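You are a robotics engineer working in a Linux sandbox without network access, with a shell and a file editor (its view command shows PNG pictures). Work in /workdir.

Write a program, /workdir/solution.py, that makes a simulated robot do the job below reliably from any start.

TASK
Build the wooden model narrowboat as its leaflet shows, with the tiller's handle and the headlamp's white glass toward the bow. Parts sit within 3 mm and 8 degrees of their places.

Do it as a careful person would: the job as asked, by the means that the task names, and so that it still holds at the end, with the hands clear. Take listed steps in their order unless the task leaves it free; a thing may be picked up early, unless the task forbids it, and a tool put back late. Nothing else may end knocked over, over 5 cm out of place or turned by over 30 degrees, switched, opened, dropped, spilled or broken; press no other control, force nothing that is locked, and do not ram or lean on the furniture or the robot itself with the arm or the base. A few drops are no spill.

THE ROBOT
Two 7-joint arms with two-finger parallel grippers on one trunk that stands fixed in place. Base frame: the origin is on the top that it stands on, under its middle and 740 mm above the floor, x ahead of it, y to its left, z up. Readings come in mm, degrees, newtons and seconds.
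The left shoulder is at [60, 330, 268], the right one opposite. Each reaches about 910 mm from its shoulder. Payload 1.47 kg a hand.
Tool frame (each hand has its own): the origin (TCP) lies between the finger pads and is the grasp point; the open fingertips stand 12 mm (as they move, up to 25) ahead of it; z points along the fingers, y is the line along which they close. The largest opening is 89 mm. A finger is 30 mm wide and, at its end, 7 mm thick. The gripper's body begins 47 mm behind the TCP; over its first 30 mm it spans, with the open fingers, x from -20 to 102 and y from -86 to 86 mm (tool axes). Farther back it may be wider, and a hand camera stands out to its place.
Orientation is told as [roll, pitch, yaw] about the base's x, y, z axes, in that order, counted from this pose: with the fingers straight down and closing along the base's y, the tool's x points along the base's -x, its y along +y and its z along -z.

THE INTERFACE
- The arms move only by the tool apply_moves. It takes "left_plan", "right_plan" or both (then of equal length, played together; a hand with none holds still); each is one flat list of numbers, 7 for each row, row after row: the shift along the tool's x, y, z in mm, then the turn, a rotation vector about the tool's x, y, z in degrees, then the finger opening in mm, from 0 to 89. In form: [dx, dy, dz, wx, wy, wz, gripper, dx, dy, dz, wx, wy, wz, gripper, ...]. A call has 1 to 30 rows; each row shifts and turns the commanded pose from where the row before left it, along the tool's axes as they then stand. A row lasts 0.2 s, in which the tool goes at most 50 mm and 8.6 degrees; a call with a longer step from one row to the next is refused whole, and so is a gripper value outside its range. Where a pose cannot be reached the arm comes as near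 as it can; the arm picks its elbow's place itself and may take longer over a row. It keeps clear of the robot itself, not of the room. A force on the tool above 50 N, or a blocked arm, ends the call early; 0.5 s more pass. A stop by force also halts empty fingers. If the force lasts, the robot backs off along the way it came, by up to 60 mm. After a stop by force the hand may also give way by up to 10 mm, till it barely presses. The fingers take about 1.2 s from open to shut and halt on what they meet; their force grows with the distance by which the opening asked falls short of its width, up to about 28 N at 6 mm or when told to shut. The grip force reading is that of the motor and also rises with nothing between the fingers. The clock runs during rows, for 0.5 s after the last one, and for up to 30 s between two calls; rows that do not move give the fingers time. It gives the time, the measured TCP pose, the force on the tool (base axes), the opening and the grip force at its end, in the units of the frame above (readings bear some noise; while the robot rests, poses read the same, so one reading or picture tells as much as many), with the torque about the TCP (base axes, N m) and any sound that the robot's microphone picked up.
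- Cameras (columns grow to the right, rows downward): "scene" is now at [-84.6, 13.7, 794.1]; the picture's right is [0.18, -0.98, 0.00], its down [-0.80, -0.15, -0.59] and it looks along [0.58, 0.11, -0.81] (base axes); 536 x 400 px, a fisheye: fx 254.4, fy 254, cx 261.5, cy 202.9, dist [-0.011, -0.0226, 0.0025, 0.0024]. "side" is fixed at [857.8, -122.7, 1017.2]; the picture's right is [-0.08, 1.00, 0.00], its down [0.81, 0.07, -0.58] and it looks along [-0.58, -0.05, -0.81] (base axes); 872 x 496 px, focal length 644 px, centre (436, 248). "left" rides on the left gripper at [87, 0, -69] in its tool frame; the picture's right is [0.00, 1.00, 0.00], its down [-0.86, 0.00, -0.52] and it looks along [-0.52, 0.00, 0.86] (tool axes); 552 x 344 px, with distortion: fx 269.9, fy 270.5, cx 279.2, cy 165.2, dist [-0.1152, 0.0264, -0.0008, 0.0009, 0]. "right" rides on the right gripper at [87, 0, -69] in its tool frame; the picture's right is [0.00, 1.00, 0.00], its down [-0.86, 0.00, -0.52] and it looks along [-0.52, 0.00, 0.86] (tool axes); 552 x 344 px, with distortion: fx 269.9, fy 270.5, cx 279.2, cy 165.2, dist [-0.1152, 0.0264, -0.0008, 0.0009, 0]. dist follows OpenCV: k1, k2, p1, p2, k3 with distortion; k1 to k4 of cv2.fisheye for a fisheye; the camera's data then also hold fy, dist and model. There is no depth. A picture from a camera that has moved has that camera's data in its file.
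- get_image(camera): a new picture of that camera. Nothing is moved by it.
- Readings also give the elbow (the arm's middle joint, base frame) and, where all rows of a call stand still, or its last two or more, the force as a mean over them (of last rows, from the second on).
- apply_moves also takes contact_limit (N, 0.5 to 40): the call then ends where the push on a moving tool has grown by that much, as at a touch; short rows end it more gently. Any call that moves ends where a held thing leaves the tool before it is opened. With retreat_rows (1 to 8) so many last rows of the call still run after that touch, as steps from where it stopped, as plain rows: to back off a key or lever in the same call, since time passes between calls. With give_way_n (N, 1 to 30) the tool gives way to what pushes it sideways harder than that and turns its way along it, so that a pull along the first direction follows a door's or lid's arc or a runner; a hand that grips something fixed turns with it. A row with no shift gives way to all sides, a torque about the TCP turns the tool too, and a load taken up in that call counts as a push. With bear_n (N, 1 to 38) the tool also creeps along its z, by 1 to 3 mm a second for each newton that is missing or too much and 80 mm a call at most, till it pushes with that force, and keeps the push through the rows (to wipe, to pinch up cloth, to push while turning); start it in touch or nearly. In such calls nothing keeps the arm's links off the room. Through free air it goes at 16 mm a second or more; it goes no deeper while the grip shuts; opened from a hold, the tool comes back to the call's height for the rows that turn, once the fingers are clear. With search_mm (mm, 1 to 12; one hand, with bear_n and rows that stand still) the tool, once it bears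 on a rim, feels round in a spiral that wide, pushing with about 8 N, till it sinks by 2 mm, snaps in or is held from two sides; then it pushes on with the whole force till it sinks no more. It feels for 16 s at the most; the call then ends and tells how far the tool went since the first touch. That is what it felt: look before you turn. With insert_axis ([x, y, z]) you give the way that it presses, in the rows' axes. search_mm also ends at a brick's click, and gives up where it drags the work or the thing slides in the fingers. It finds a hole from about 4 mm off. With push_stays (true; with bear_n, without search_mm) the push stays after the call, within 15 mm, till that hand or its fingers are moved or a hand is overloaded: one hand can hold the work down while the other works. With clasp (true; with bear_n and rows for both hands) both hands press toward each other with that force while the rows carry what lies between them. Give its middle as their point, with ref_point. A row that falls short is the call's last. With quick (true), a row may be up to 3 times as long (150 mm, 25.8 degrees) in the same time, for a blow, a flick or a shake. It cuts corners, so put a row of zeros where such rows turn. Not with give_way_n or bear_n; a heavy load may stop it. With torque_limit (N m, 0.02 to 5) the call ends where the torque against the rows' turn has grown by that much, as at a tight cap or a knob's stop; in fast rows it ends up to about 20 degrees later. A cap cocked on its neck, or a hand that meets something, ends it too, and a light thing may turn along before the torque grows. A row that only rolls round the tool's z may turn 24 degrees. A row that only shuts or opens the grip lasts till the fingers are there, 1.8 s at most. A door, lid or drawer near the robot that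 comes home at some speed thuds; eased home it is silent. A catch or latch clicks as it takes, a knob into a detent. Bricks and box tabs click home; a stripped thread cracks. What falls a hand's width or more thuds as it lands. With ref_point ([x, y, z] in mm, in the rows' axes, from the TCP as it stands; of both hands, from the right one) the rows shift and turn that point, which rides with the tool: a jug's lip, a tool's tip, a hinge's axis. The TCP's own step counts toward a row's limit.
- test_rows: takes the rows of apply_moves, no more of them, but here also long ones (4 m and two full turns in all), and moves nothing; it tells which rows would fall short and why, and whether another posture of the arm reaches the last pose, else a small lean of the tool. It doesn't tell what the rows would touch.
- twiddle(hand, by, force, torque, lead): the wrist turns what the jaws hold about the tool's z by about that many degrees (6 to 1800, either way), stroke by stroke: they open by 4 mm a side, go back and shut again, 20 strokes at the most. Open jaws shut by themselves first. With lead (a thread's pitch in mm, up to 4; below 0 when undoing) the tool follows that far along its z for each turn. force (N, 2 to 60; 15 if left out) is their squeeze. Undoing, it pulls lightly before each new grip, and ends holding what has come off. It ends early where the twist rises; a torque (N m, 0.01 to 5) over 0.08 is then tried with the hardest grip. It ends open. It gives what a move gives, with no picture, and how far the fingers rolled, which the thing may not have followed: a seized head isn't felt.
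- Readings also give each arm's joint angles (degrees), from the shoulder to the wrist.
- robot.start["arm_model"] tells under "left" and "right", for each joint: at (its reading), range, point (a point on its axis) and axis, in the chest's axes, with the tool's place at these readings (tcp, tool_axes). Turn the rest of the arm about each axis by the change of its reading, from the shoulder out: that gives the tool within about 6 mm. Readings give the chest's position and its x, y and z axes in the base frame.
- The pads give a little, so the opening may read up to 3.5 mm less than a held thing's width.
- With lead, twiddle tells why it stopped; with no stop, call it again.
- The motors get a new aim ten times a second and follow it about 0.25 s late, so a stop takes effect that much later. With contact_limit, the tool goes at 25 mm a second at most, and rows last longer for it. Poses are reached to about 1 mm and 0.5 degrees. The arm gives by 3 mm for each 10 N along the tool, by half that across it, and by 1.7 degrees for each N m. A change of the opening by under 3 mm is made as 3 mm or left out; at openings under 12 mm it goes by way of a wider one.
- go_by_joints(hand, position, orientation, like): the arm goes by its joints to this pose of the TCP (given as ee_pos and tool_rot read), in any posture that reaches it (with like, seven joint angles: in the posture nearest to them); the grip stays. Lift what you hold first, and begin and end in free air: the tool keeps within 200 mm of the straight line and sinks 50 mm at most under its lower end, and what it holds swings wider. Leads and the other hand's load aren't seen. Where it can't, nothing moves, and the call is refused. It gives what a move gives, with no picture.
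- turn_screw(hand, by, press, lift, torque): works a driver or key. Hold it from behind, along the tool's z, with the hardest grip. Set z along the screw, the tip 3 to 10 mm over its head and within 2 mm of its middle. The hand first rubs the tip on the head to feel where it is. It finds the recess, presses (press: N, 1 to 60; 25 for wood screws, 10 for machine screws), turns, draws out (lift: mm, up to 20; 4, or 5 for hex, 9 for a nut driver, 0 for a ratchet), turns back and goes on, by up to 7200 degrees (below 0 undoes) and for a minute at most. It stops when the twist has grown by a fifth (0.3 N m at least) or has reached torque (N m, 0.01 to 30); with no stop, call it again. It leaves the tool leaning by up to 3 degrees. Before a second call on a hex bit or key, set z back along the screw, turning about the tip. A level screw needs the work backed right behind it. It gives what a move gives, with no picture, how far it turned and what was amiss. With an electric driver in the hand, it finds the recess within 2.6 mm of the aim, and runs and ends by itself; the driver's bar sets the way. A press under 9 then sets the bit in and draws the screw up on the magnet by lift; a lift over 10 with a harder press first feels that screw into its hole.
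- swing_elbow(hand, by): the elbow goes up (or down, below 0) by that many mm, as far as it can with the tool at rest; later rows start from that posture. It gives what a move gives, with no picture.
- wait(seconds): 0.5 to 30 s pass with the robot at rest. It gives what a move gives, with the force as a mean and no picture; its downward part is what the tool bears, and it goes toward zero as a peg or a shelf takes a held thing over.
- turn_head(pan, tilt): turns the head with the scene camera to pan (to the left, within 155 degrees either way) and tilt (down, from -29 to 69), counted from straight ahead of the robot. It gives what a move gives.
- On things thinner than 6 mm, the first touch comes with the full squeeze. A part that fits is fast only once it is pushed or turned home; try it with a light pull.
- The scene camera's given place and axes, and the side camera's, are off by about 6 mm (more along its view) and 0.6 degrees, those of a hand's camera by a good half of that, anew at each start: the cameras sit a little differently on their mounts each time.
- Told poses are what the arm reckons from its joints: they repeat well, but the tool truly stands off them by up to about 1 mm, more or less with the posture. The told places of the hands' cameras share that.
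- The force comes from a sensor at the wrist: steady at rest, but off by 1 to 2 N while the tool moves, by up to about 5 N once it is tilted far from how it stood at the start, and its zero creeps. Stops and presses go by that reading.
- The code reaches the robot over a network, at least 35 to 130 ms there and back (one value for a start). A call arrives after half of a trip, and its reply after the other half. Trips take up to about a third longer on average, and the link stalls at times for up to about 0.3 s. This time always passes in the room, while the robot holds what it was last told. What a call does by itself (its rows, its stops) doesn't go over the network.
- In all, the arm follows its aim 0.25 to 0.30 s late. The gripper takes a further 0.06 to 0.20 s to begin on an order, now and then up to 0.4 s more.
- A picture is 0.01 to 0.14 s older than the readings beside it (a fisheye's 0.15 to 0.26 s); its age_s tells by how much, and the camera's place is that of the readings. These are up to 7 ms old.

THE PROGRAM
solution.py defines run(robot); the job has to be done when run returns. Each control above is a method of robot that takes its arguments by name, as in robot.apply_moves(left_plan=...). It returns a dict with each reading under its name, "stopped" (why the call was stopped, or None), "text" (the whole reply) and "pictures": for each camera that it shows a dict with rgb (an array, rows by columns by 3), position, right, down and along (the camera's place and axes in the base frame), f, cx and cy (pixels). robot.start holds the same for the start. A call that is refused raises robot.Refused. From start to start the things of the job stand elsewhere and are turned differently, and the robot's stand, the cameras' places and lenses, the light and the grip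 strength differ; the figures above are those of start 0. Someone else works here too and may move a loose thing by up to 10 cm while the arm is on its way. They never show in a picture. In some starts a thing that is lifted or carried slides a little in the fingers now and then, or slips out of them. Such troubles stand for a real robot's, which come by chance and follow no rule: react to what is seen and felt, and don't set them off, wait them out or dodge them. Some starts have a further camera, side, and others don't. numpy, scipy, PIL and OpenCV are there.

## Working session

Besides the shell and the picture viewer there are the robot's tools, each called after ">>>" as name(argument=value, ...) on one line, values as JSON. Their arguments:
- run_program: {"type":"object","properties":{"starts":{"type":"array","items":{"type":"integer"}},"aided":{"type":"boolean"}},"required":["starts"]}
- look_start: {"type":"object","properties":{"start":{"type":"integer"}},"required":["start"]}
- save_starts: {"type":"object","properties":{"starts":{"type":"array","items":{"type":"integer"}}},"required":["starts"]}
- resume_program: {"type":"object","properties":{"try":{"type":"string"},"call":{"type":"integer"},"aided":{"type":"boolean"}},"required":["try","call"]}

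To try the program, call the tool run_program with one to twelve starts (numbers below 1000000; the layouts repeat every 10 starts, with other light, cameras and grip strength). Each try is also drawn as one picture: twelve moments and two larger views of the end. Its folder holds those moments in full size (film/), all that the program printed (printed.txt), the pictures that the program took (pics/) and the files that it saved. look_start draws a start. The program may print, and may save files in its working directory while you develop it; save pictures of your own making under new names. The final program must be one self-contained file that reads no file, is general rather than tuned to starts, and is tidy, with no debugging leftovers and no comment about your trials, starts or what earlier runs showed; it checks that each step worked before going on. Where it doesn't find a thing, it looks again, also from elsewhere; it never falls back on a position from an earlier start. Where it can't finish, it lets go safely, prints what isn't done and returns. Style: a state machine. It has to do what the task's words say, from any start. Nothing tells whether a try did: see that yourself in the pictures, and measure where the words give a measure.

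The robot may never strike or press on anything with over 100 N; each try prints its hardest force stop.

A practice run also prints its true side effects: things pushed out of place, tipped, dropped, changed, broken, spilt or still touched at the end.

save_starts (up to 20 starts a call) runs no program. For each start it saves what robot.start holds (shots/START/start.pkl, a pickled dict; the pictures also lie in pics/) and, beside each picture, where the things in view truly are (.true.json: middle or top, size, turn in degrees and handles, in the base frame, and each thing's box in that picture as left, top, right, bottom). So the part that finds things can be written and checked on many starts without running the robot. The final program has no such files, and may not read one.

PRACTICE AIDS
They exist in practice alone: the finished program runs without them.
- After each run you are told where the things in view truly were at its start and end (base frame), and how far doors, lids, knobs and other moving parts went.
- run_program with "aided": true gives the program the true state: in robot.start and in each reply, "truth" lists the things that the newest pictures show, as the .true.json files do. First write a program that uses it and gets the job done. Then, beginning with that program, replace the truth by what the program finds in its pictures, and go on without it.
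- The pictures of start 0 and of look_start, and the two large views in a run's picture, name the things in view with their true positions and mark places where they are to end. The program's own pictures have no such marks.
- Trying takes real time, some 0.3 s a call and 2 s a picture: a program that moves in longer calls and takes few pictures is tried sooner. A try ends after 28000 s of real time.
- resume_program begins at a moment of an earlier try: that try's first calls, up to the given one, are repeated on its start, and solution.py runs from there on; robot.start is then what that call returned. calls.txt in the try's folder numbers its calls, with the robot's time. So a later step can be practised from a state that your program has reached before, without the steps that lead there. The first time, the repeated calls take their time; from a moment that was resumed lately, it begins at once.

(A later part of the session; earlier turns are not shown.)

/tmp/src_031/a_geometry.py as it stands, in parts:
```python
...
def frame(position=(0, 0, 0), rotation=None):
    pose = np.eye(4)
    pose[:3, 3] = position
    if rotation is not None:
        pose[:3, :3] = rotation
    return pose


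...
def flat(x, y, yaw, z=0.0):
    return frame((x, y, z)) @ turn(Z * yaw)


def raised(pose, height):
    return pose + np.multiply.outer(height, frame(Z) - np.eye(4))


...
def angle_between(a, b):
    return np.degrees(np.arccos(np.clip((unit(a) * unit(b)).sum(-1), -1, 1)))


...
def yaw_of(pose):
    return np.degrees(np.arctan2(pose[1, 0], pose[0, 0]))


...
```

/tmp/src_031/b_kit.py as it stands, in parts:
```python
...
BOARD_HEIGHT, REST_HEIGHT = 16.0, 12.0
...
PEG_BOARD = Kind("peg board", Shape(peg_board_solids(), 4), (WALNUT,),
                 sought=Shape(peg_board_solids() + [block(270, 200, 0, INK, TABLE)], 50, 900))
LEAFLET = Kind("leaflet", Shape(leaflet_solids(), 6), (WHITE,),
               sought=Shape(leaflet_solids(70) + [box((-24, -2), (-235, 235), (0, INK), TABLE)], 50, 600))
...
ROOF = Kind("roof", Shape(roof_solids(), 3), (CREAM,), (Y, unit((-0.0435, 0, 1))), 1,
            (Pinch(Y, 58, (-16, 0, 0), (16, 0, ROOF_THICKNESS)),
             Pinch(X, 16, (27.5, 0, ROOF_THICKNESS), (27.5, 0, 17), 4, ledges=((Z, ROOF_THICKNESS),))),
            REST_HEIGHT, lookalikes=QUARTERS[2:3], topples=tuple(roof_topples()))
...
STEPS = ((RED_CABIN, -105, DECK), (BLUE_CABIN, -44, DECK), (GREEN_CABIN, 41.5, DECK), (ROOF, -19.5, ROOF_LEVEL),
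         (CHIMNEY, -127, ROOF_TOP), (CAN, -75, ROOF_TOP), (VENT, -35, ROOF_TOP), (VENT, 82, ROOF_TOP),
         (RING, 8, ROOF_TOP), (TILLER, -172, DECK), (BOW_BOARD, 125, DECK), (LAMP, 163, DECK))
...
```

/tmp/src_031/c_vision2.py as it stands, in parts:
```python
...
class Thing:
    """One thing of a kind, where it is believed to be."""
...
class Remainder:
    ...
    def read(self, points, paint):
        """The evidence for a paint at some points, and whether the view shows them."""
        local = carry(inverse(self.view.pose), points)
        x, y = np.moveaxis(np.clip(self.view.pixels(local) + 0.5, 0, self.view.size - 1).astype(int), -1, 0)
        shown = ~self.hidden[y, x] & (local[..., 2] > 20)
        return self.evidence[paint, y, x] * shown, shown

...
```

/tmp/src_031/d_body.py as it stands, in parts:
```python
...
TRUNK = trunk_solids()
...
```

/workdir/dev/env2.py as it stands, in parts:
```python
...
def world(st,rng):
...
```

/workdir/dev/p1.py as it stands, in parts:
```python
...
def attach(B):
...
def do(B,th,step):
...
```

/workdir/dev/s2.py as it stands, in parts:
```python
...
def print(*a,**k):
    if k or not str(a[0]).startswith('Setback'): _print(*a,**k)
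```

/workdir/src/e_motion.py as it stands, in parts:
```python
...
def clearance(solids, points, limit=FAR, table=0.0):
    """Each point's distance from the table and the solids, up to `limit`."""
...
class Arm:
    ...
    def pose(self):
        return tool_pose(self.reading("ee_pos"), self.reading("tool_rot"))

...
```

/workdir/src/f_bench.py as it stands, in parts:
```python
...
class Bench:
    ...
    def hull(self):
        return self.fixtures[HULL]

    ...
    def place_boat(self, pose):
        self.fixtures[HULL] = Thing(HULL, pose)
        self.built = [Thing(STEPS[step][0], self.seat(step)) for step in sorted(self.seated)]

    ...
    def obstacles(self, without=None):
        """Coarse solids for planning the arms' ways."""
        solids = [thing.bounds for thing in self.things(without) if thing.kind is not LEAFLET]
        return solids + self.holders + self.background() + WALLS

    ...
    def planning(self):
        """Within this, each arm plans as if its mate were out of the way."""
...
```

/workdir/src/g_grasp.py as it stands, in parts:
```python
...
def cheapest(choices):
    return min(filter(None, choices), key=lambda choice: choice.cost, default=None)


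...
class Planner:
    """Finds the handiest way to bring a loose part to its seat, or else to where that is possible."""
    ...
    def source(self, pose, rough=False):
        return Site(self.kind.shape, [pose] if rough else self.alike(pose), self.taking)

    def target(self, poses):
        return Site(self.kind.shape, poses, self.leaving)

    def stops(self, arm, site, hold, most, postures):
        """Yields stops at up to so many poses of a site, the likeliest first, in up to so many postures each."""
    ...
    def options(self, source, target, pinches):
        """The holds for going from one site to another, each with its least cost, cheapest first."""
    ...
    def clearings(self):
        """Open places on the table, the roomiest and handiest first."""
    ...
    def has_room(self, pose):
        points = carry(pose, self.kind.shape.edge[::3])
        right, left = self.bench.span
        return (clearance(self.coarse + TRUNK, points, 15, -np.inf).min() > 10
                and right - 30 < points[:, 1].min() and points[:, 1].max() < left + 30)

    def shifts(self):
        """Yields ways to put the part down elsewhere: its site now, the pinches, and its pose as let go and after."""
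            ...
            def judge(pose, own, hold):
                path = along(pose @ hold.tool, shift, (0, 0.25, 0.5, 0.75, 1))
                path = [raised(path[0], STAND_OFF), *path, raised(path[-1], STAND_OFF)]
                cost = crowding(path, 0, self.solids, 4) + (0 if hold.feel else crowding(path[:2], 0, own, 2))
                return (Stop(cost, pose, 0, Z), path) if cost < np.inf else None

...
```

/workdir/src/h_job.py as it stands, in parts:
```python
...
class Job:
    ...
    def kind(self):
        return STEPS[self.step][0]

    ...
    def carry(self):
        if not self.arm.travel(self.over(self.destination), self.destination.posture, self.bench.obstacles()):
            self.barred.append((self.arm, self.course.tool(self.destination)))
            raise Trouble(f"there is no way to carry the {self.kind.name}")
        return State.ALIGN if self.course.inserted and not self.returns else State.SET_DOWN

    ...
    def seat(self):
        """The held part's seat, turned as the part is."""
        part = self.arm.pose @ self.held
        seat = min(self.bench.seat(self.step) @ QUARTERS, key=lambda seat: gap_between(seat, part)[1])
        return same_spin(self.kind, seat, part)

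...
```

```bash
cd /workdir && cat src/f_bench.py; cat dev/p5.py
```

```text
# ---------------------------------------------------------------- the bench

WALLS = [box((-900, -520), (-1400, 1400), (0, 1500), GREY)] + [  # nothing is known about the room beyond these
    box((-900, 1400), (side * 930, side * 1400), (0, 1500), GREY) for side in (-1, 1)]
# Places to look at from high up, on a hand's own side: x, y, the bearings to try, and the elevation.
SURVEYS = (((410, 130, (0, -30), 70), (430, 400, (0, 30, -30), 73),
            (120, 480, (180, 150, -150, 120, -120), 65), (130, 130, (180, 150, -150), 70)),
           ((470, 250, (40, 70, 10), 65), (500, 0, (-20, 0), 60), (300, 560, (90, 60, 120), 70),
            (40, 460, (-150, 180, -120), 60), (60, 170, (150, 180, 120), 55), (270, 0, (-90, -60, -120), 80)))
# Views of the hull that tell how a camera sits: place along the hull, distance, bearing, elevation.
CALIBRATION = ((-130, 190, 0, 80), (-130, 170, -90, 50), (130, 190, 0, 45), (130, 170, 90, 60), (0, 260, 180, 65),
               (130, 210, 50, 75), (-130, 210, -50, 68), (0, 240, 90, 72), (0, 240, -90, 72))


class Bench:
    """The arms, what is known to be on the table, and the looking that keeps this knowledge fresh."""

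    def __init__(self, robot):
        self.robot, readings = robot, dict(robot.start)
        self.arms = [Arm(robot, hand, readings) for hand in HANDS]
        self.cameras = {arm: Camera(robot.start["pictures"][arm.hand], arm.pose) for arm in self.arms}
        for arm, mate in zip(self.arms, self.arms[::-1]):
            arm.mate = mate
        self.active = self.arms[0]
        self.fixtures = {}
        self.loose, self.built, self.holders = [], [], []
        self.seated = set()  # the steps that are done
        self.span = -330, 330  # how far to each side the table is known to reach
        self.calibrated = set()

    # -- what is where

    @property
    def hull(self):
        return self.fixtures[HULL]

    def things(self, without=None):
        return [thing for thing in [*self.fixtures.values(), *self.built, *self.loose] if thing is not without]

    def missing(self):
        known = [thing.kind for thing in self.things()]
        return [kind for kind in PARTS if known.count(kind) < kind.count]

    def seat(self, step):
        _, x, z = STEPS[step]
        return self.hull.pose @ frame((x, 0, z))

    def in_seat(self, step, pose, leniency=1.0):
        apart, askew = difference(STEPS[step][0], pose, self.seat(step))
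        return apart < 2.8 * leniency and askew < 8 * leniency

    def place_boat(self, pose):
        self.fixtures[HULL] = Thing(HULL, pose)
        self.built = [Thing(STEPS[step][0], self.seat(step)) for step in sorted(self.seated)]

    def background(self):
        """Solids that stand for the leaflet and for the other people's things behind it."""
        if LEAFLET not in self.fixtures:
            return [box((385, 900), (-420, 420), (0, 275), GREY), box((600, 1200), (-450, 450), (0, 600), GREY)]
        foot, wide = self.fixtures[LEAFLET].pose, (-214, 214)
        return moved([Solid(slab((-4, 200), wide, 0), slab((148, 200), wide, 268), GREY),
                      box((200, 700), (-330, 330), (0, 600), GREY), box((145, 700), (-900, 900), (0, 50), GREY)], foot)

    def obstacles(self, without=None):
        """Coarse solids for planning the arms' ways."""
        solids = [thing.bounds for thing in self.things(without) if thing.kind is not LEAFLET]
        return solids + self.holders + self.background() + WALLS

    def surroundings(self, without=None):
        """Fine solids for planning where the fingers go."""
        return solids_of(self.things(without)) + self.holders + self.background() + TRUNK

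    # -- taking turns

    @contextlib.contextmanager
    def planning(self):
        """Within this, each arm plans as if its mate were out of the way."""
        for arm in self.arms:
            arm.taken_as_parked = True
        try:
            yield
        finally:
            for arm in self.arms:
                arm.taken_as_parked = False

    def park(self, arm):
        if gap_between(arm.pose, arm.park_pose)[0] > 10:
            solids = self.obstacles()
            if not (arm.travel(arm.park_pose, PARK_JOINTS, solids) or arm.go(arm.park_pose, solids)):
                raise Trouble(f"the {arm.hand} arm found no way to its resting place")

    def use(self, arm):
        self.park(arm.mate)
        self.active = arm

    # -- looking

    def snap(self, arm):
        arm.rest()
        picture = self.robot.get_image(camera=arm.hand)["pictures"][arm.hand]
        return View(picture, self.cameras[arm], arm.opening)

    def standpoints(self, arm, target, distance, bearings, elevation):
        """The ways in which an arm can look at a place: cost, bearing, pose and posture of each."""
        solids, found = self.obstacles(), []
        screens = TRUNK + (self.background() if LEAFLET in self.fixtures else [])
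        with self.planning():
            for bearing in bearings:
                pose = camera_pose(np.array(target, float), distance, bearing, elevation)
                eye = carry(pose, CAMERA_PLACE)
                if cast(screens, eye, unit(target - eye)[None])[0][0] < distance - 25:
                    continue
                postures = arm.postures([pose], solids, WIDEST)
                if postures and (arm.margins(postures[0][1], solids, hand_outline(WIDEST)) > (6, 16, CRUISE + 6)).all():
                    found.append((postures[0][0], bearing, pose, postures[0][1]))
        return sorted(found, key=lambda standpoint: standpoint[0])

    def view_from(self, arm, pose, posture):
        """The view from a standpoint with the fingers wide open, or None if there is no way to it."""
        self.use(arm)
        if not arm.travel(pose, posture, self.obstacles()):
            return None
        if arm.grip < WIDEST:
            arm.set_grip(WIDEST)
        return self.snap(arm)

    def look(self, arm, target, distance, bearings, elevation):
        """A list with one view of a place from the best of some bearings, or an empty one."""
        for _, _, pose, posture in self.standpoints(arm, target, distance, bearings, elevation):
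            if view := self.view_from(arm, pose, posture):
                return [view]
        return []

    def circle(self, target, distance, count, first=0):
        """Yields views of a place from well different sides, with the arm that gets round it best."""
        def spread(standpoint, taken):
            apart = min((abs((standpoint[1] - other[1] + 180) % 360 - 180) for other in taken), default=110)
            return min(apart, 110) - 0.4 * standpoint[0]

        tours = []
        for arm in self.arms:
            standpoints = []
            for farther, elevation in (0, 56), (0, 72), (40, 45), (40, 60), (85, 42), (40, 85), (85, 60), (85, 85):
                if len({bearing for cost, bearing, _, _ in standpoints if cost < 90}) < 2 * count:
                    found = self.standpoints(arm, target, distance + farther, range(first, first + 360, 30), elevation)
                    standpoints += [(cost + farther / 2, *rest) for cost, *rest in found]
            taken, worth = [], 25.0 * (arm is self.active)
            while standpoints and len(taken) < count + 2:
                best = max(range(len(standpoints)), key=lambda k: spread(standpoints[k], taken))
                worth += max(spread(standpoints[best], taken), 5) * (len(taken) < count)
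                taken.append(standpoints.pop(best))
            tours.append((worth * bool(taken), arm, sorted(taken[:count], key=lambda s: s[3][6]) + taken[count:]))
        for _, arm, tour in sorted(tours, key=lambda tour: -tour[0]):
            left = count
            for _, _, pose, posture in tour:
                if left and (view := self.view_from(arm, pose, posture)):
                    left -= 1
                    yield view
            if left < count:
                return

    def survey(self, arm, number):
        """Views of an arm's side of the table; each number of survey looks from other places."""
        views = []
        for x, y, bearings, elevation in SURVEYS[number % 2]:
            x, y, veer = np.array([x, y, 0]) + arm.random.uniform(-50, 50, 3) * (number > 1)
            views += self.look(arm, np.array([x, arm.side * y, 0]), 430, arm.side * np.add(bearings, veer), elevation)
        return views

    def find_fixtures(self, kinds, views):
        for kind in kinds:
            thing = self.fixtures.get(kind) or find_fixture(kind, views, self.things())
            if thing:
                self.fixtures[kind] = thing

    def track_boat(self, views, level, screens=(), reaches=(7, 4.5, 3, 2, 1.5, 1.5)):
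        """Fits the boat to some views, by what carries the seats on that level. False if they show it gone."""
        steps = [step for step in self.seated if not STEPS[step][0].small and (
            level < ROOF_TOP or STEPS[step][0] is ROOF)]
        guide = Shape(seated_solids(steps) + hull_solids() * (level < ROOF_TOP), 3, 10)
        screens = [*screens, *solids_of(thing for thing in self.built if thing.kind.small)]
        pose = self.hull.pose
        fit = refine(guide, flat(*pose[:2, 3], yaw_of(pose)), views,
                     stiffness((2, 2, 0.7), (0.2, 0.2, 0.6)), screens, reaches, start=pose)
        LOG("boat", fit.support, fit.points, fit.pose)
        SHOW("boat", views[-1], [(guide, fit.pose)], screens)
        if fit.support > 0.45:
            self.place_boat(fit.pose)
        return fit.support > 0.45 or fit.points < 25

    def find_boat(self, views):
        """Finds the boat anew, with what is built on it. Returns whether much of its outline bears that out."""
        boat = Kind("boat", Shape(HULL.shape.solids + seated_solids(self.seated), 4, 3000), ())
        thing = find_fixture(boat, views, [thing for thing in self.fixtures.values() if thing.kind is not HULL])
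        if thing is None:
            return False
        fits = [refine(boat.shape, pose, views, stiffness((8, 8, 0.3), (0.1, 0.1, 2)), (), (11, 7, 4.5, 3, 2, 1.5))
                for pose in flat(*thing.pose[:2, 3], yaw_of(thing.pose)) @ QUARTERS[::2]]
        fit = max(fits, key=lambda fit: fit.support)
        LOG("find boat", thing.merit, [(fit.support, fit.points) for fit in fits], fit.pose)
        SHOW("findboat", views[-1], [(boat.shape, fit.pose)])
        if fit.support < 0.55 or fit.points < 400:
            return False
        self.place_boat(fit.pose)
        return True

    def calibrate(self, arm):
        """Finds how a hand's camera sits on its mount, from several views of the hull."""
        views = []
        for x, distance, bearing, elevation in CALIBRATION:
            if len(views) < 5:
                bearings = arm.side * bearing + np.array([0, 25, -25])
                views += self.look(arm, carry(self.hull.pose, (x, 0, DECK)), distance, bearings, elevation)
        if len(views) < 3:
            raise Trouble(f"the {arm.hand} camera got too few views of the hull")
        camera, fits = self.cameras[arm], []
        for spin in QUARTERS[::2]:  # from afar, bow and stern can be mistaken
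            level = flat(*self.hull.pose[:2, 3], yaw_of(self.hull.pose)) @ spin
            fit = refine(HULL.shape, level, views, stiffness((8, 8, 0.3), (0.1, 0.1, 2)),
                         reaches=(14, 11, 9, 7, 5, 3, 2, 1.5, 1.5), calibrate=True)
            fits.append((fit, camera.offset))
            camera.offset = np.eye(4)
        LOG("calibration", len(views), *[fit.support for fit, _ in fits])
        fit, offset = max(fits, key=lambda pair: pair[0].support)
        if fit.support < 0.55:
            del self.fixtures[HULL]
            raise Trouble(f"the {arm.hand} camera's views of the hull do not agree")
        camera.offset = offset
        self.place_boat(fit.pose)
        self.calibrated.add(arm)

    def examine(self, thing, views, level=None):
        """The pose of a thing near where it is believed, or None. With a level, the boat is fitted there as well."""
        shape, screens = thing.kind.shape, solids_of(self.things(thing))
        if not views:
            return None
        if level is not None:
            self.track_boat(views, level, thing.solids)
        belief = stiffness(1.5, 3) + depth_belief(views[0], thing.centre, 0.3) * (len(views) == 1)
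        guesses = [thing.pose] + [thing.pose @ spin for spin in thing.kind.lookalikes if len(views) > 2]
        poses = [refine(shape, guess, views, belief, screens, (6, 4, 2.5, 1.5, 1.5)).pose for guess in guesses]
        merit, pose = max(((merit_of(shape, pose, views, screens) - 0.05 * (pose is not poses[0]), pose)
                           for pose in poses), key=lambda pair: pair[0])
        LOG("examine", thing.kind, len(views), merit, difference(thing.kind, pose, thing.pose))
        SHOW("examine", views[-1], [(shape, pose)], screens)
        return pose if merit > 0.4 else None

    def astray(self):
        """Looks along the boat. Returns the steps whose fitting is not seen in its seat, each with that fitting."""
        doubtful = [step for step in sorted(self.seated) if STEPS[step][0].small]
        for x, distance, first in ((-105, 230, 0), (90, 230, 0), (-105, 190, 15), (90, 190, 15)):
            near = [step for step in doubtful if (STEPS[step][1] < 0) == (x < 0)]
            views = list(self.circle(carry(self.hull.pose, (x, 0, ROOF_LEVEL)), distance, 3, first)) if near else []
            if views and self.track_boat(views, DECK):
                for step, thing in zip(sorted(self.seated), self.built):
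                    pose = self.examine(thing, seeing(views, thing.kind, thing.pose)) if step in near else None
                    if pose is not None and self.in_seat(step, pose, 1.25):
                        doubtful.remove(step)
        return [(step, thing) for step, thing in zip(sorted(self.seated), self.built) if step in doubtful]

    def note(self, thing):
        """Takes a part as lying loose; where the roof is first seen, its rest is under it."""
        self.loose = [other for other in self.loose if not thing.overlaps(other)] + [thing]
        self.span = min(self.span[0], thing.centre[1]), max(self.span[1], thing.centre[1])
        if thing.kind is ROOF and not self.holders:
            self.holders = moved(roof_rest_solids(), flat(*thing.centre[:2], yaw_of(thing.pose)))

    def confirm(self, views, spot):
        """Corrects or drops the records of the large parts near a place: a falling part may have hit them."""
        for thing in list(self.loose):
            if not thing.kind.small and np.linalg.norm(thing.centre - spot) < thing.kind.shape.radius + 100:
                pose = self.examine(thing, seeing(views, thing.kind, thing.pose))
                self.loose.remove(thing)
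                self.loose += [] if pose is None else [Thing(thing.kind, pose)]

    def inspect(self, spot, likely):
        """Looks closely at a place and notes the missing part that lies there, if one does."""
        kinds, views = [kind for kind in self.missing() if kind.small] if likely.small else [likely], []
        for view in self.circle(spot, 175 if likely.small else 170 + likely.shape.radius / 2, 3):
            views.append(view)
            remainder = Remainder(view, self.things())
            if len(views) == 1 and likely.small and all(remainder.denies(kind, spot) for kind in kinds):
                return
        thing = identify(kinds, views, self.things(), spot) if views else None
        LOG("inspect", spot, likely, len(views), thing)
        if thing:
            self.note(thing)

    def take_stock(self, views, visits=14):
        """Notes the missing parts that some views from afar show, going close to each small or doubtful one."""
        self.find_fixtures(FIXTURES, views)
        guesses, visited = [], []
        for thing in discover([kind for kind in self.missing() if not kind.small], views, self.things()):
            if thing.merit > CERTAIN and abs(thing.pose[2, :3]).max() > 0.995:
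                self.note(thing)
            else:
                guesses.append((2 + thing.merit, thing.centre, thing.kind))
        while len(visited) < visits and self.missing():
            remainders, here = [Remainder(view, self.things()) for view in views], self.active.pose[:3, 3]
            spots = guesses + [(fit - (kind in (CHIMNEY, ROOF)) - (spot[0] > 570), spot, kind)
                               for kind in self.missing() for fit, _, _, spot in sightings(kind, remainders)]
            spots = [(fit - np.linalg.norm(spot - here) / 1500, spot, kind) for fit, spot, kind in spots
                     if kind in self.missing() and all(
                         np.linalg.norm(spot - other) > max(25, kind.shape.radius / 2) for other, sought in visited
                         if sought is kind or (sought.small and kind.small))]
            if not spots:
                break
            visited.append(max(spots, key=lambda spot: spot[0])[1:])
            self.inspect(*visited[-1])
"""upside-down roof beside the boat: p5.py LAYOUTS SIDES"""
import sys; A=sys.argv[1:]; sys.argv=sys.argv[:1]; __name__='x'
exec(open('/workdir/dev/p1.py').read())
for st in map(int,A[0].split(',')):
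  for side in map(float,A[1].split(',')):
    step=3; kind=ROOF; rest=ROOF.stands[2]
    rng=np.random.default_rng(st); B=world(10+st,rng); attach(B); out=[]
    for s in range(step+1): B.loose.remove(t0:=next(t for t in B.loose if t.kind is STEPS[s][0]))
    B.seated=set(range(step)); B.place_boat(B.hull.pose)
    for _ in range(300):
        P=B.hull.pose@flat(-20+rng.normal(0,10+_/3),side+rng.normal(0,5+_/10),rng.normal(0,6)+180*rng.integers(2))@frame(-carry(rest,kind.shape.centre)*[1,1,0])@rest
        P=raised(P,REST_HEIGHT*(clearance(B.holders,carry(P,kind.shape.edge),table=-np.inf).min()<0))
        if clearance([s for s in B.obstacles() if s not in B.holders]+TRUNK,carry(P,kind.shape.edge),table=-np.inf).min()>4: break
    th=Thing(kind,P); B.loose.append(th)
    for k in range(6):
        r,txt=do(B,th,step); out.append(txt[5:] if txt[0]=='r' else txt)
        if r in (None,True): break
        th=r
    print(st,side,'OK' if r is True else 'FAIL','|'.join(out),flush=True)
```

```bash
cd /workdir && cat src/b_kit.py; cat dev/p1.py
```

```text
# ---------------------------------------------------------------- the kit

RED, GREEN, BLUE, ORANGE, YELLOW, BRASS, BLACK, CREAM, GREY, WALNUT, PINE, WHITE, TABLE = range(13)
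INK = 0.03  # thickness given to painted marks and to the mouths of holes
DECK, CABIN_HEIGHT, ROOF_THICKNESS = 42.0, 34.0, 9.0
BOARD_HEIGHT, REST_HEIGHT = 16.0, 12.0
DECK_OUTLINE = mirrored([(-190, 12), (-183, 25), (-165, 34), (110, 34), (140, 29), (170, 17), (192, 2)])
SIDEWAYS = frame(rotation=[[0, 0, 1], [1, 0, 0], [0, 1, 0]])  # stands a drawing up, facing along x


def dowel(bottom, top, x=0.0, paint=PINE):
    return rod(2.9, bottom, top, paint, x, sides=12)


def hull_solids():
    strake = np.add(DECK_OUTLINE, np.sign(DECK_OUTLINE))
    solids = [prism(DECK_OUTLINE, 12.4, 30, BLACK), prism(strake, 29.4, 31.3, CREAM),
              prism(DECK_OUTLINE, 30, DECK, GREY), block(6.4, 24.6, DECK, DECK + INK, BLACK, 125)]
    solids += [block(6.4, 6.4, DECK, DECK + INK, BLACK, x) for x in (-172, 163)]
    for x in (-129, -81, -58, -30, -7, 90):
        solids += dowel(DECK, DECK + 8.5, x)
    return solids


def plinth_solids():
    layers = [block(420 - 2 * inset, 100 - 2 * inset, z, z + 1, WALNUT).low
              for inset, z in ((2.6, 0), (0, 2.6), (0, 9.8), (2.6, 12.4))]
    return [Solid(low, high, WALNUT) for low, high in zip(layers, layers[1:])]


def cabin_solids(length, paint, peg):
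    solids = [block(length, 56, 0, CABIN_HEIGHT, paint)]
    for end in (-1, 1):
        solids += rod(3.4, -INK, 0, BLACK, end * (length / 2 - 11), sides=12)
    return solids + (dowel(CABIN_HEIGHT, CABIN_HEIGHT + 8) if peg else [])


def roof_solids():
    top = ROOF_THICKNESS
    solids = [block(245, 58, 0, top, CREAM)] + rod(8, top, top + 8, PINE, 27.5)
    solids += [box((-118.5, 118.5), (side * 24.5, side * 28.7), (top, top + 2), RED) for side in (-1, 1)]
    for x in (-107.5, -85.5, -55.5, -15.5, 61, 101.5):
        solids += rod(3.2, -INK, top + INK, BLACK, x, sides=12)
    return solids


def striped(heights, paints, piece):
    return [solid for low, high, paint in zip(heights, heights[1:], itertools.cycle(paints))
            for solid in piece(low, high, paint)]


def chimney_solids():
    return dowel(-7.5, 0) + striped([0, 20, 23.3, 26.2, 29.5, 32.4, 35.7, 36.4], [BLACK, BRASS],
                                    lambda low, high, paint: rod(6.8, low, high, paint))


def can_solids():
    def belt(low, high, paint):
        return lathe([(10.5 - low / 36, low), (10.5 - high / 36, high)], paint)

    return (dowel(-7.5, 0) + striped([0, 2, 4.4, 14.6, 17, 18], [YELLOW, RED], belt)
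            + lathe([(10, 18), (7.2, 21.5), (6.7, 24.4), (2, 26)], YELLOW))


def vent_solids():
    return dowel(-7.5, 0, paint=BRASS) + lathe(
        [(7, 0), (7, 5), (10, 5), (10, 11), (7.7, 13.4), (4.2, 15)], BRASS)


def ring_solids():
    angles = np.linspace(0, 2 * np.pi, 21)
    return [prism([(r * np.cos(t), r * np.sin(t)) for r, t in ((8.7, a), (16.5, a), (16.5, b), (8.7, b))],
                  0, 9, ORANGE) for a, b in zip(angles, angles[1:])]


def tiller_solids():
    post = striped([0, 10.2, 15, 24.1, 28.9, 49.3], [RED, CREAM],
                   lambda low, high, paint: [block(12, 12, low, high, paint)])
    handle = moved(rod(2.9, 0, 27.6, CREAM, sides=12), frame((0, 0, 40.6)) @ turn(Y * 82))
    return [block(6, 6, -9, 0, PINE)] + post + handle


def lamp_solids():
    drum = lathe([(5.2, -7.8), (7.9, -4.2), (7.9, 7)], BRASS) + lathe([(6.8, 7), (3, 8.9)], WHITE)
    return [block(6, 6, -9, 0, BRASS), block(10.8, 10.8, 0, 11, BRASS)] + moved(drum, frame((0, 0, 19)) @ SIDEWAYS)


def bow_board_solids():
    def diamond(size, depth, paint):
        return prism([(size, 18), (0, 18 + size), (-size, 18), (0, 18 - size)], -depth, depth, paint)

    plate = prism([(25.7, 0), (25.7, 10), (6, 40), (-6, 40), (-25.7, 10), (-25.7, 0)], -4, 4, BLUE)
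    return [block(6, 24, -9, 0, PINE)] + moved(
        [plate, diamond(13.3, 4 + INK, CREAM), diamond(6.1, 4 + 2 * INK, RED)], SIDEWAYS)


def peg_board_solids():
    top = BOARD_HEIGHT
    solids = [block(210, 140, 0, top, WALNUT)]
    for x in (-78, -26, 26, 78):
        solids += moved(rod(4, top, top + INK, BLACK, x, sides=12), frame(35 * Y))
    return solids + moved([block(8, 8, top, top + INK, BLACK, x) for x in (-26, 26)], frame(-35 * Y))


def roof_rest_solids():
    return [block(12, 60, 0, REST_HEIGHT, PINE, x) for x in (-75, 75)] + [block(138, 12, 0, 4, PINE)]


def leaflet_solids(height=258):
    foot = [(0, -210, 4), (2, -210, 4), (2, 210, 4), (0, 210, 4)]
    return [Solid(foot, np.add(foot, (0.575 * height, 0, height)), WHITE)]


@dataclasses.dataclass(eq=False)
class Pinch:
    """Two faces by which a part can be held: the axis across them, their distance, and the patch they share."""
    axis: np.ndarray
    width: float
    least: tuple
    most: tuple
    flaw: float = 0.0
    rough: bool = False  # whether the part may turn as the fingers shut
    ledges: tuple = ()  # the part's own planes that the fingertips have to stay above: direction and level


@dataclasses.dataclass
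class Topple:
    """A way to bring a part onto a side that the hand cannot set it on: it is let go leaning, and settles."""
    before: np.ndarray  # the direction in its own frame that points at the table
    after: np.ndarray
    pinches: tuple = ()  # if not the usual ones


@dataclasses.dataclass(eq=False)
class Kind:
    """A kind of thing: its shape, the paints that give it away, and how it can lie and be held."""
    name: str
    shape: Shape
    keys: tuple
    downs: tuple = ()  # directions in its own frame that may point at the table, besides -z
    folds: int = 1  # in how many turns about its z it is the same
    pinches: tuple = ()
    perch: float = 0.0  # the height of its origin when it sits on its holder
    count: int = 1
    tippy: bool = False  # whether it would topple if it were stood upright on the table
    lookalikes: tuple = ()  # turns about its z after which it looks much the same, but is not
    flips: tuple = ()  # turns after which only its holes tell that it is not the same
    topples: tuple = ()
    sought: Shape = None  # what is matched in a rough search, if not its shape

    def __post_init__(self):
        self.sought = self.sought or self.shape
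        self.rests = [self.lying(down) for down in (-Z, *self.downs)]
        self.stands = self.rests[self.tippy:]
        self.turns = [turn(Z * 360 * k / self.folds) for k in range(self.folds)]
        self.small = self.shape.radius < 38

    def grounded(self, pose, level=0.0):
        return frame(Z * (level - carry(pose, self.shape.corners)[:, 2].min())) @ pose

    def lying(self, down, level=0.0):
        return self.grounded(swing(down, -Z), level)


def leaning(*angles):
    return tuple(carry(turn(X * angle), -Z) for angle in angles)


def cabin(name, length, paint, peg):
    top = CABIN_HEIGHT
    pinches = (Pinch(Y, 56, (-16, 0, 4), (16, 0, top)), Pinch(Z, top, (-24, -28, top / 2), (24, 28, top / 2), 9))
    if length < 75:
        pinches += (Pinch(X, length, (0, -16, 4), (0, 16, top), 4),)
    spots = [(X * end * (length / 2 - 11) + Z * height, normal, not height)
             for end in (-1, 1) for height, normal in ((0, -Z), (top, Z))]
    return Kind(name, Shape(cabin_solids(length, paint, peg), 2.5, spots=spots), (paint,),
                (X, Y, unit((0, 0.28, 1)) if peg else Z), 2, pinches,
                lookalikes=QUARTERS[1:2] * (length < 60), flips=(frame(Z * top) @ turn(X * 180),))


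def roof_topples():
    """A roof on its back is turned over by one end; one that stands or leans on an edge is laid down by the other."""
    for side in (-1, 1):
        by_end = Pinch(Y, 58, (side * 104 - 16, 0, 0), (side * 104 + 16, 0, ROOF_THICKNESS))
        by_edge = tuple(Pinch(Z, 11, (x - 16, side * 26.5 - 2, 5.5), (x + 16, side * 26.5 + 2, 5.5), abs(x) / 25)
                        for x in (0, -100, 100))
        yield Topple(carry(turn(Y * side * 45), -Z), -Z, (by_end,))
        yield Topple(*leaning(-side * 65), -Z, by_edge)


def tiller_topples():
    """A tiller whose handle points up is taken by its ends and rolled onto its side."""
    by_ends = Pinch(Z, 58.3, (-3, -3, 20.15), (3, 3, 20.15))
    return (Topple(carry(turn(Z * side * 55), -X), -side * Y, (by_ends,)) for side in (-1, 1))


ROUND = 24
QUARTERS = [turn(Z * angle) for angle in (0, 90, 180, 270)]
HULL = Kind("hull", Shape(plinth_solids() + hull_solids(), 4, 2400), (GREY,))
PEG_BOARD = Kind("peg board", Shape(peg_board_solids(), 4), (WALNUT,),
                 sought=Shape(peg_board_solids() + [block(270, 200, 0, INK, TABLE)], 50, 900))
LEAFLET = Kind("leaflet", Shape(leaflet_solids(), 6), (WHITE,),
               sought=Shape(leaflet_solids(70) + [box((-24, -2), (-235, 235), (0, INK), TABLE)], 50, 600))
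RED_CABIN, BLUE_CABIN = cabin("red cabin", 70, RED, True), cabin("blue cabin", 50, BLUE, False)
GREEN_CABIN = cabin("green cabin", 119, GREEN, True)
ROOF = Kind("roof", Shape(roof_solids(), 3), (CREAM,), (Y, unit((-0.0435, 0, 1))), 1,
            (Pinch(Y, 58, (-16, 0, 0), (16, 0, ROOF_THICKNESS)),
             Pinch(X, 16, (27.5, 0, ROOF_THICKNESS), (27.5, 0, 17), 4, ledges=((Z, ROOF_THICKNESS),))),
            REST_HEIGHT, lookalikes=QUARTERS[2:3], topples=tuple(roof_topples()))
CHIMNEY = Kind("chimney", Shape(chimney_solids()), (BLACK, BRASS), leaning(90, 180), ROUND,
               (Pinch(Y, 13.6, (0, 0, 0), (0, 0, 36)),))
CAN = Kind("water can", Shape(can_solids()), (YELLOW,), leaning(91.6, 150), ROUND,
           (Pinch(Y, 20.6, (0, 0, 0), (0, 0, 18)),))
VENT = Kind("vent", Shape(vent_solids()), (BRASS,), leaning(60, 90, 180), ROUND,
            (Pinch(Y, 20, (0, 0, 5), (0, 0, 11)),), count=2, topples=(Topple(*leaning(105, 90)),))
RING = Kind("life ring", Shape(ring_solids()), (ORANGE,), leaning(25, 50, 90), ROUND,
            (Pinch(Y, 33, (0, 0, 0), (0, 0, 9)),))
TILLER = Kind("tiller", Shape(tiller_solids()), (RED,), (Y, -Y, -X), 1,
              (Pinch(X, 12, (0, -6, 0), (0, 6, 25)), Pinch(Y, 12, (-6, 0, 20), (6, 0, 49))), tippy=True,
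              lookalikes=QUARTERS[1:], topples=tuple(tiller_topples()))
LAMP = Kind("headlamp", Shape(lamp_solids()), (BRASS,), tuple(unit(np.array([X, -X, Y, -Y]) - 0.18 * Z)), 1,
            (Pinch(Y, 15.8, (-4.2, 0, 17), (7, 0, 21)), Pinch(X, 16.7, (0, -2.5, 16.5), (0, 2.5, 21.5), 3)),
            lookalikes=QUARTERS[1:])
BOW_BOARD = Kind("bow board", Shape(bow_board_solids()), (BLUE,), (X,), 2,
                 (Pinch(Y, 51.4, (-4, 0, 0), (4, 0, 10)), Pinch(X, 8, (0, -12, 0), (0, 12, 30), 4)), BOARD_HEIGHT,
                 tippy=True)
FIXTURES, CABINS = (HULL, PEG_BOARD, LEAFLET), (RED_CABIN, BLUE_CABIN, GREEN_CABIN)

ROOF_LEVEL = DECK + CABIN_HEIGHT
ROOF_TOP = ROOF_LEVEL + ROOF_THICKNESS
# The leaflet's order, and each part's seat: along the hull toward the bow, and above the table.
STEPS = ((RED_CABIN, -105, DECK), (BLUE_CABIN, -44, DECK), (GREEN_CABIN, 41.5, DECK), (ROOF, -19.5, ROOF_LEVEL),
         (CHIMNEY, -127, ROOF_TOP), (CAN, -75, ROOF_TOP), (VENT, -35, ROOF_TOP), (VENT, 82, ROOF_TOP),
         (RING, 8, ROOF_TOP), (TILLER, -172, DECK), (BOW_BOARD, 125, DECK), (LAMP, 163, DECK))
AWAY_FROM_NEIGHBOUR = {BLUE_CABIN: 1, GREEN_CABIN: 1, TILLER: -1}  # along the hull, where the gap is a narrow one
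PARTS = tuple(dict.fromkeys(kind for kind, _, _ in STEPS))


def seated_solids(steps):
    """The solids of some steps' parts, in the hull's frame."""
    return [solid for kind, x, z in (STEPS[step] for step in steps)
            for solid in moved(kind.shape.solids, frame((x, 0, z)))]
"""offline planning: p1.py SEED LAYOUTS... (env JIG=mm moves parts at random, ONLY=kind)"""
exec(open('/workdir/dev/env2.py').read())
def LOG(*a):
    if os.environ.get('V'): print('   LOG',*a)
SHOW=LOG
class Refused(Exception): pass
def attach(B):
    B.robot.Refused=Refused; B.legs=0
    def put(arm,j):
        T=arm.chain.forward(j)[0][0]; r=arm.readings; h=arm.hand
        r[h+'_joint angles']=np.array(j); r[h+'_ee_pos']=T[:3,3]; r[h+'_tool_rot']=Rotation.from_matrix(T[:3,:3]@FINGERS_DOWN).as_euler('xyz',degrees=True); arm.aim=T
    def leg(arm,goal,posture): B.legs+=1; B.top=max(B.top,goal[2,3]); put(arm,posture)
    for a in B.arms:
        def glide(steps,a=a):
            T=a.chain.forward(steps)[0]; M=a.margins(steps,B.obstacles(),a.outline); B.legs=len(steps)//10; B.top=T[:,2,3].max(); put(a,steps[-1])
            m=[inverse(p)@q for p,q in zip(T,T[1:])]; assert all(np.linalg.norm(rotvec_of(x))<8 and np.linalg.norm(x[:3,3])<14 for x in m)
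            B.note_=f' n{len(steps)} h{M[:20,2].max():.0f}/{M[:,2].max():.0f}'+(f' m{M.min(0).round()}' if (M.min(0)<np.minimum(M[[0,-1]].min(0),(14,22,62))-4).any() else '')
        a._glide=glide
        a._leg=lambda g,p,a=a: leg(a,g,p); a.put=lambda j,a=a: put(a,j)
        a.put(a.chain.solve(a.park_pose,PARK_JOINTS)[0][0])
def slide(arm,goal):
    for k in (1,2,3): arm.put(arm.chain.solve(between(arm.pose,goal,k/3),arm.joints,rounds=8)[0][0])
def do(B,th,step):
    kind=th.kind; t0=time.time(); p=Planner(B,th,B.seat(step),[]).plan(); tp=time.time()-t0
    if not p: return None,f"{kind.name[:4]} NONE{th.centre[:2].round().astype(int)}^{angle_between(th.pose[:3,2],Z):.0f} {tp:.0f}s"
    if p.hold.pinch is None:
        B.loose.remove(th); d=(p.leave.pose-p.take.pose)[:3,3]*(.5 if kind.folds==ROUND else .9); th=Thing(kind,frame(d)@th.pose); B.loose.append(th)
        return th,f"DRAG {p.arm.hand[0]}{p.cost:.0f} {angle_between(p.tool(p.take)[:3,2],-Z):.0f} {(d@B.hull.pose[:3,:3]).round()[:2]} low{carry(p.tool(p.take),hand_outline(0))[:,2].min():.1f} {tp:.0f}s"
    a=p.arm; txt=f"{kind.name[:4]}{'^%.0f'%angle_between(th.pose[:3,2],Z) if os.environ.get('DROP') else ''} {a.hand[0]}{p.cost:.0f} {angle_between((p.take.pose@p.hold.tool)[:3,2],-Z):.0f}/{angle_between((p.leave.pose@p.hold.tool)[:3,2],-Z):.0f}"+('' if p.inserted else f' DET{"R"*p.hold.pinch.rough}{p.leave.pose[:2,3].round().astype(int)}')
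    B.top=0
    try: B.use(a)
    except Trouble: txt+=' NOPARK'; a.mate.put(PARK_JOINTS); B.active=a
    a.readings[a.hand+'_opening']=p.take.opening; tool=p.take.pose@p.hold.tool
    if not a.travel(frame(p.take.way*STAND_OFF)@tool,p.take.posture,B.obstacles()): txt+=' NOAPPROACH'; a.put(p.take.posture)
    slide(a,tool); B.loose.remove(th); a.readings[a.hand+'_opening']=p.hold.pinch.width; a.load=carry(inverse(p.hold.tool),kind.shape.edge[::4]); slide(a,raised(tool,LIFT))
    B.legs=0; B.top=0; tool=p.leave.pose@p.hold.tool
    if not a.travel(raised(tool,LIFT),p.leave.posture,B.obstacles()): txt+=' NOCARRY'; a.put(p.leave.posture)
    if os.environ.get('H'): txt+=B.note_
    slide(a,tool); a.load=np.zeros((0,3)); a.readings[a.hand+'_opening']=p.leave.opening; slide(a,frame(p.leave.way*STAND_OFF)@tool)
    if time.time()-t0>4: txt+=f' {tp:.0f}+{time.time()-t0-tp:.0f}s'
    if difference(kind,p.leave.pose,B.seat(step))[1]>5 and p.inserted: txt+=' ASKEW'
    elif p.inserted: B.seated.add(step); B.place_boat(B.hull.pose); return True,txt
    P=p.leave.pose
    if np.linalg.norm(off_rest(kind,P))>9:
        t=min(kind.topples,key=lambda t:abs(t.before[2]+P[2,2])); P=kind.grounded(nudge(P,np.r_[0,0,0,rotvec_of(swing(P[:3,:3]@(-Z if kind is ROOF else -Y*np.sign(P[2,1]) if kind is TILLER else -X),-Z))],kind.shape.centre)); txt+='T'
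    th=Thing(kind,P); B.loose.append(th); return th,txt
def jiggle(B,th,rng,d):
    B.loose.remove(th)
    for _ in range(100):
        P=th.kind.grounded(nudge(th.pose,np.r_[rng.uniform(-d,d,2)*.7,0,0,0,rng.uniform(0,360)],th.kind.shape.centre))
        if th.kind is BOW_BOARD: P=th.kind.grounded(P@turn(Y*90))
        if os.environ.get('DROP'): r=th.kind.stands[rng.integers(len(th.kind.stands))]; P=th.kind.grounded(flat(*P[:2,3],rng.uniform(0,360))@r)
        u=Thing(th.kind,P)
        if clearance(B.obstacles()+TRUNK,carry(P,th.kind.shape.edge),table=-np.inf).min()>8 and u.centre[0]>-20: break
    else: u=th
    B.loose.append(u); return u
if __name__=='__main__':
  for st in map(int,sys.argv[2:]):
    rng=np.random.default_rng(int(sys.argv[1])*100+st); B=world(10+st,rng); attach(B); out=[]
    for step,(kind,x,z) in enumerate(STEPS):
        th=next(t for t in B.loose if t.kind is kind)
        if os.environ.get('JIG'): th=jiggle(B,th,rng,float(os.environ['JIG']))
        for k in range(4):
            if kind.name[:3] not in os.environ.get('ONLY',kind.name): r=None; break
            r,txt=do(B,th,step); out.append(txt)
            if r in (None,True): break
            th=r
        if r is not True: B.loose.remove(th); B.seated.add(step); B.place_boat(B.hull.pose)
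    print(st,'|'.join(out),flush=True)
```

```bash
cd /workdir && cat > dev/p6.py <<'EOF'
"""why no topple: p6.py LAYOUT SIDE"""
import sys; A=sys.argv[1:]; sys.argv=sys.argv[:1]; __name__='x'
exec(open('/workdir/dev/p1.py').read())
for st in map(int,A[0].split(',')):
  for side in map(float,A[1].split(',')):
    step=3; kind=ROOF; rest=ROOF.stands[2]
    rng=np.random.default_rng(st); B=world(10+st,rng); attach(B); out=[]
    for s in range(step+1): B.loose.remove(t0:=next(t for t in B.loose if t.kind is STEPS[s][0]))
    B.seated=set(range(step)); B.place_boat(B.hull.pose)
    for _ in range(300):
        P=B.hull.pose@flat(-20+rng.normal(0,10+_/3),side+rng.normal(0,5+_/10),rng.normal(0,6)+180*rng.integers(2))@frame(-carry(rest,kind.shape.centre)*[1,1,0])@rest
        P=raised(P,REST_HEIGHT*(clearance(B.holders,carry(P,kind.shape.edge),table=-np.inf).min()<0))
        if clearance([s for s in B.obstacles() if s not in B.holders]+TRUNK,carry(P,kind.shape.edge),table=-np.inf).min()>4: break
    th=Thing(kind,P); B.loose.append(th)
    print(st,'hull',B.hull.pose[:2,3].round(),round(yaw_of(B.hull.pose)),'roof',th.centre.round(),'span',np.round(B.span),'leaf',B.fixtures[LEAFLET].pose[:2,3].round(),'peg',B.fixtures[PEG_BOARD].pose[:2,3].round())
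    for rep in range(2):
      pl=Planner(B,th,B.seat(step),[])
      with B.planning():
        spots=list(pl.clearings()); print(' spots',[s[:2].round().tolist() for s in spots])
        for n,(source,pinches,*sides) in enumerate(pl.shifts()):
            if pinches[0].width!=58 or len(pinches)!=1: continue
            before, after = (frame(-carry(side, kind.shape.centre) * [1, 1, 0]) @ side for side in sides)
            for spot in spots:
                places=[flat(*spot[:2],h) for h in range(0,360,30)]
                room=[p for p in places if pl.has_room(p@after)]
                if not room: print('  ',n,spot[:2],'no room'); continue
                tg=pl.target([p@before for p in room]); opts=pl.options(source,tg,pinches)
                tk=[(a.hand[0],round(angle_between((source.poses[0]@h.tool)[:3,2],-Z))) for _,h in opts for a in B.arms if cheapest(pl.stops(a,source,h,2,1))]
                jd=sum(bool(source.judge(0,h)) for _,h in opts)
                lv=[(a.hand[0],round(angle_between((source.poses[0]@h.tool)[:3,2],-Z))) for _,h in opts for a in B.arms if cheapest(pl.stops(a,tg,h,2,1))]
                print('  ',n,spot[:2],'room',len(room),'opts',len(opts),'judge',jd,'take',sorted(set(tk)),'leave',sorted(set(lv)))
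      r,txt=do(B,th,step); print(txt); 
      if r in (None,True): break
      th=r
EOF
(DROP=1 timeout 500 python dev/p6.py 3,5 110 > /tmp/a.txt 2>&1 &) ; DROP=1 timeout 500 python dev/p6.py 9,8 110 > /tmp/b.txt 2>&1; sleep 20; cat /tmp/a.txt /tmp/b.txt
```

```text
3 hull [245.  16.] -90 roof [342.  16.  20.] span [-403.  355.] leaf [430.  41.] peg [ 290. -325.]
 spots [[330.0, 332.0], [465.0, -373.0], [480.0, 332.0], [120.0, -13.0]]
   3 [330. 332.] room 2 opts 30 judge 0 take [] leave []
   3 [ 465. -373.] no room
   3 [480. 332.] no room
   3 [120. -13.] no room
   5 [330. 332.] room 2 opts 48 judge 15 take [('l', 45), ('r', 45), ('r', 60)] leave []
   5 [ 465. -373.] no room
   5 [480. 332.] no room
   5 [120. -13.] no room
roof^178 r1352 15/15 DET[330 332] 6+1s
 spots [[330.0, 332.0], [480.0, 332.0], [465.0, -373.0], [360.0, 212.0]]
   3 [330. 332.] room 2 opts 14 judge 0 take [] leave []
   3 [480. 332.] no room
   3 [ 465. -373.] no room
   3 [360. 212.] no room
   5 [330. 332.] room 2 opts 24 judge 0 take [] leave []
   5 [480. 332.] no room
   5 [ 465. -373.] no room
   5 [360. 212.] no room
roof^178 r1354 0/0 DET[330 332]
5 hull [245. 113.] -93 roof [350. 136.  20.] span [-330.  516.] leaf [432. 138.] peg [ 290. -225.]
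 spots [[330, 405], [120, 45], [420, -270], [120, 165]]
   3 [330 405] room 2 opts 30 judge 6 take [('l', 60)] leave []
   3 [120  45] room 2 opts 30 judge 6 take [('l', 60)] leave []
   3 [ 420 -270] no room
   3 [120 165] no room
   5 [330 405] room 2 opts 48 judge 13 take [('l', 45), ('l', 60), ('r', 45), ('r', 60)] leave []
   5 [120  45] room 2 opts 48 judge 13 take [('l', 45), ('l', 60), ('r', 45), ('r', 60)] leave []
   5 [ 420 -270] no room
   5 [120 165] no room
roof^178 l1342 0/0 DET[330 405] 8+0s
 spots [[330, 405], [120, 45], [420, -270], [210, 405]]
   3 [330 405] room 2 opts 14 judge 4 take [('l', 60)] leave []
   3 [120  45] room 2 opts 14 judge 4 take [('l', 60)] leave []
   3 [ 420 -270] no room
   3 [210 405] no room
   5 [330 405] room 2 opts 24 judge 0 take [] leave []
   5 [120  45] room 2 opts 24 judge 0 take [] leave []
   5 [ 420 -270] no room
   5 [210 405] no room
roof^178 l1320 0/0 DET[330 405]
9 hull [205. -20.] -90 roof [316.   8.  20.] span [-478.  330.] leaf [387. -10.] peg [ 210. -367.]
 spots [[360, 300], [450, -300], [465, -420], [240, 300]]
   3 [360 300] room 2 opts 30 judge 0 take [] leave []
   3 [ 450 -300] no room
   3 [ 465 -420] no room
   3 [240 300] no room
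   5 [360 300] room 2 opts 48 judge 0 take [] leave []
   5 [ 450 -300] no room
   5 [ 465 -420] no room
   5 [240 300] no room
roof^178 l1337 0/0 DET[360 300] 2+3s
 spots [[360, 300], [240, 300], [450, -300], [465, -420]]
   3 [360 300] room 2 opts 14 judge 0 take [] leave []
   3 [240 300] no room
   3 [ 450 -300] no room
   3 [ 465 -420] no room
   5 [360 300] room 2 opts 24 judge 0 take [] leave []
   5 [240 300] no room
   5 [ 450 -300] no room
   5 [ 465 -420] no room
roof^178 l1327 0/0 DET[360 300]
8 hull [269. 189.] -89 roof [372. 228.  20.] span [-330.  507.] leaf [445. 153.] peg [ 294. -210.]
 spots [[135, 45], [450, -270], [120, -120], [120, 165]]
   3 [135  45] room 2 opts 30 judge 6 take [('l', 60)] leave []
   3 [ 450 -270] no room
   3 [ 120 -120] no room
   3 [120 165] room 2 opts 30 judge 6 take [('l', 60)] leave []
   5 [135  45] room 2 opts 48 judge 0 take [] leave []
   5 [ 450 -270] no room
   5 [ 120 -120] no room
   5 [120 165] room 2 opts 48 judge 0 take [] leave []
roof^178 l1355 15/15 DET[135  45] 12+1s
 spots [[135, 45], [450, -270], [120, -120], [120, 165]]
   3 [135  45] room 2 opts 14 judge 4 take [] leave []
   3 [ 450 -270] no room
   3 [ 120 -120] no room
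   3 [120 165] room 2 opts 14 judge 4 take [] leave []
   5 [135  45] room 2 opts 24 judge 4 take [] leave []
   5 [ 450 -270] no room
   5 [ 120 -120] no room
   5 [120 165] room 2 opts 24 judge 4 take [] leave []
roof^178 l1387 15/15 DET[135  45]
```

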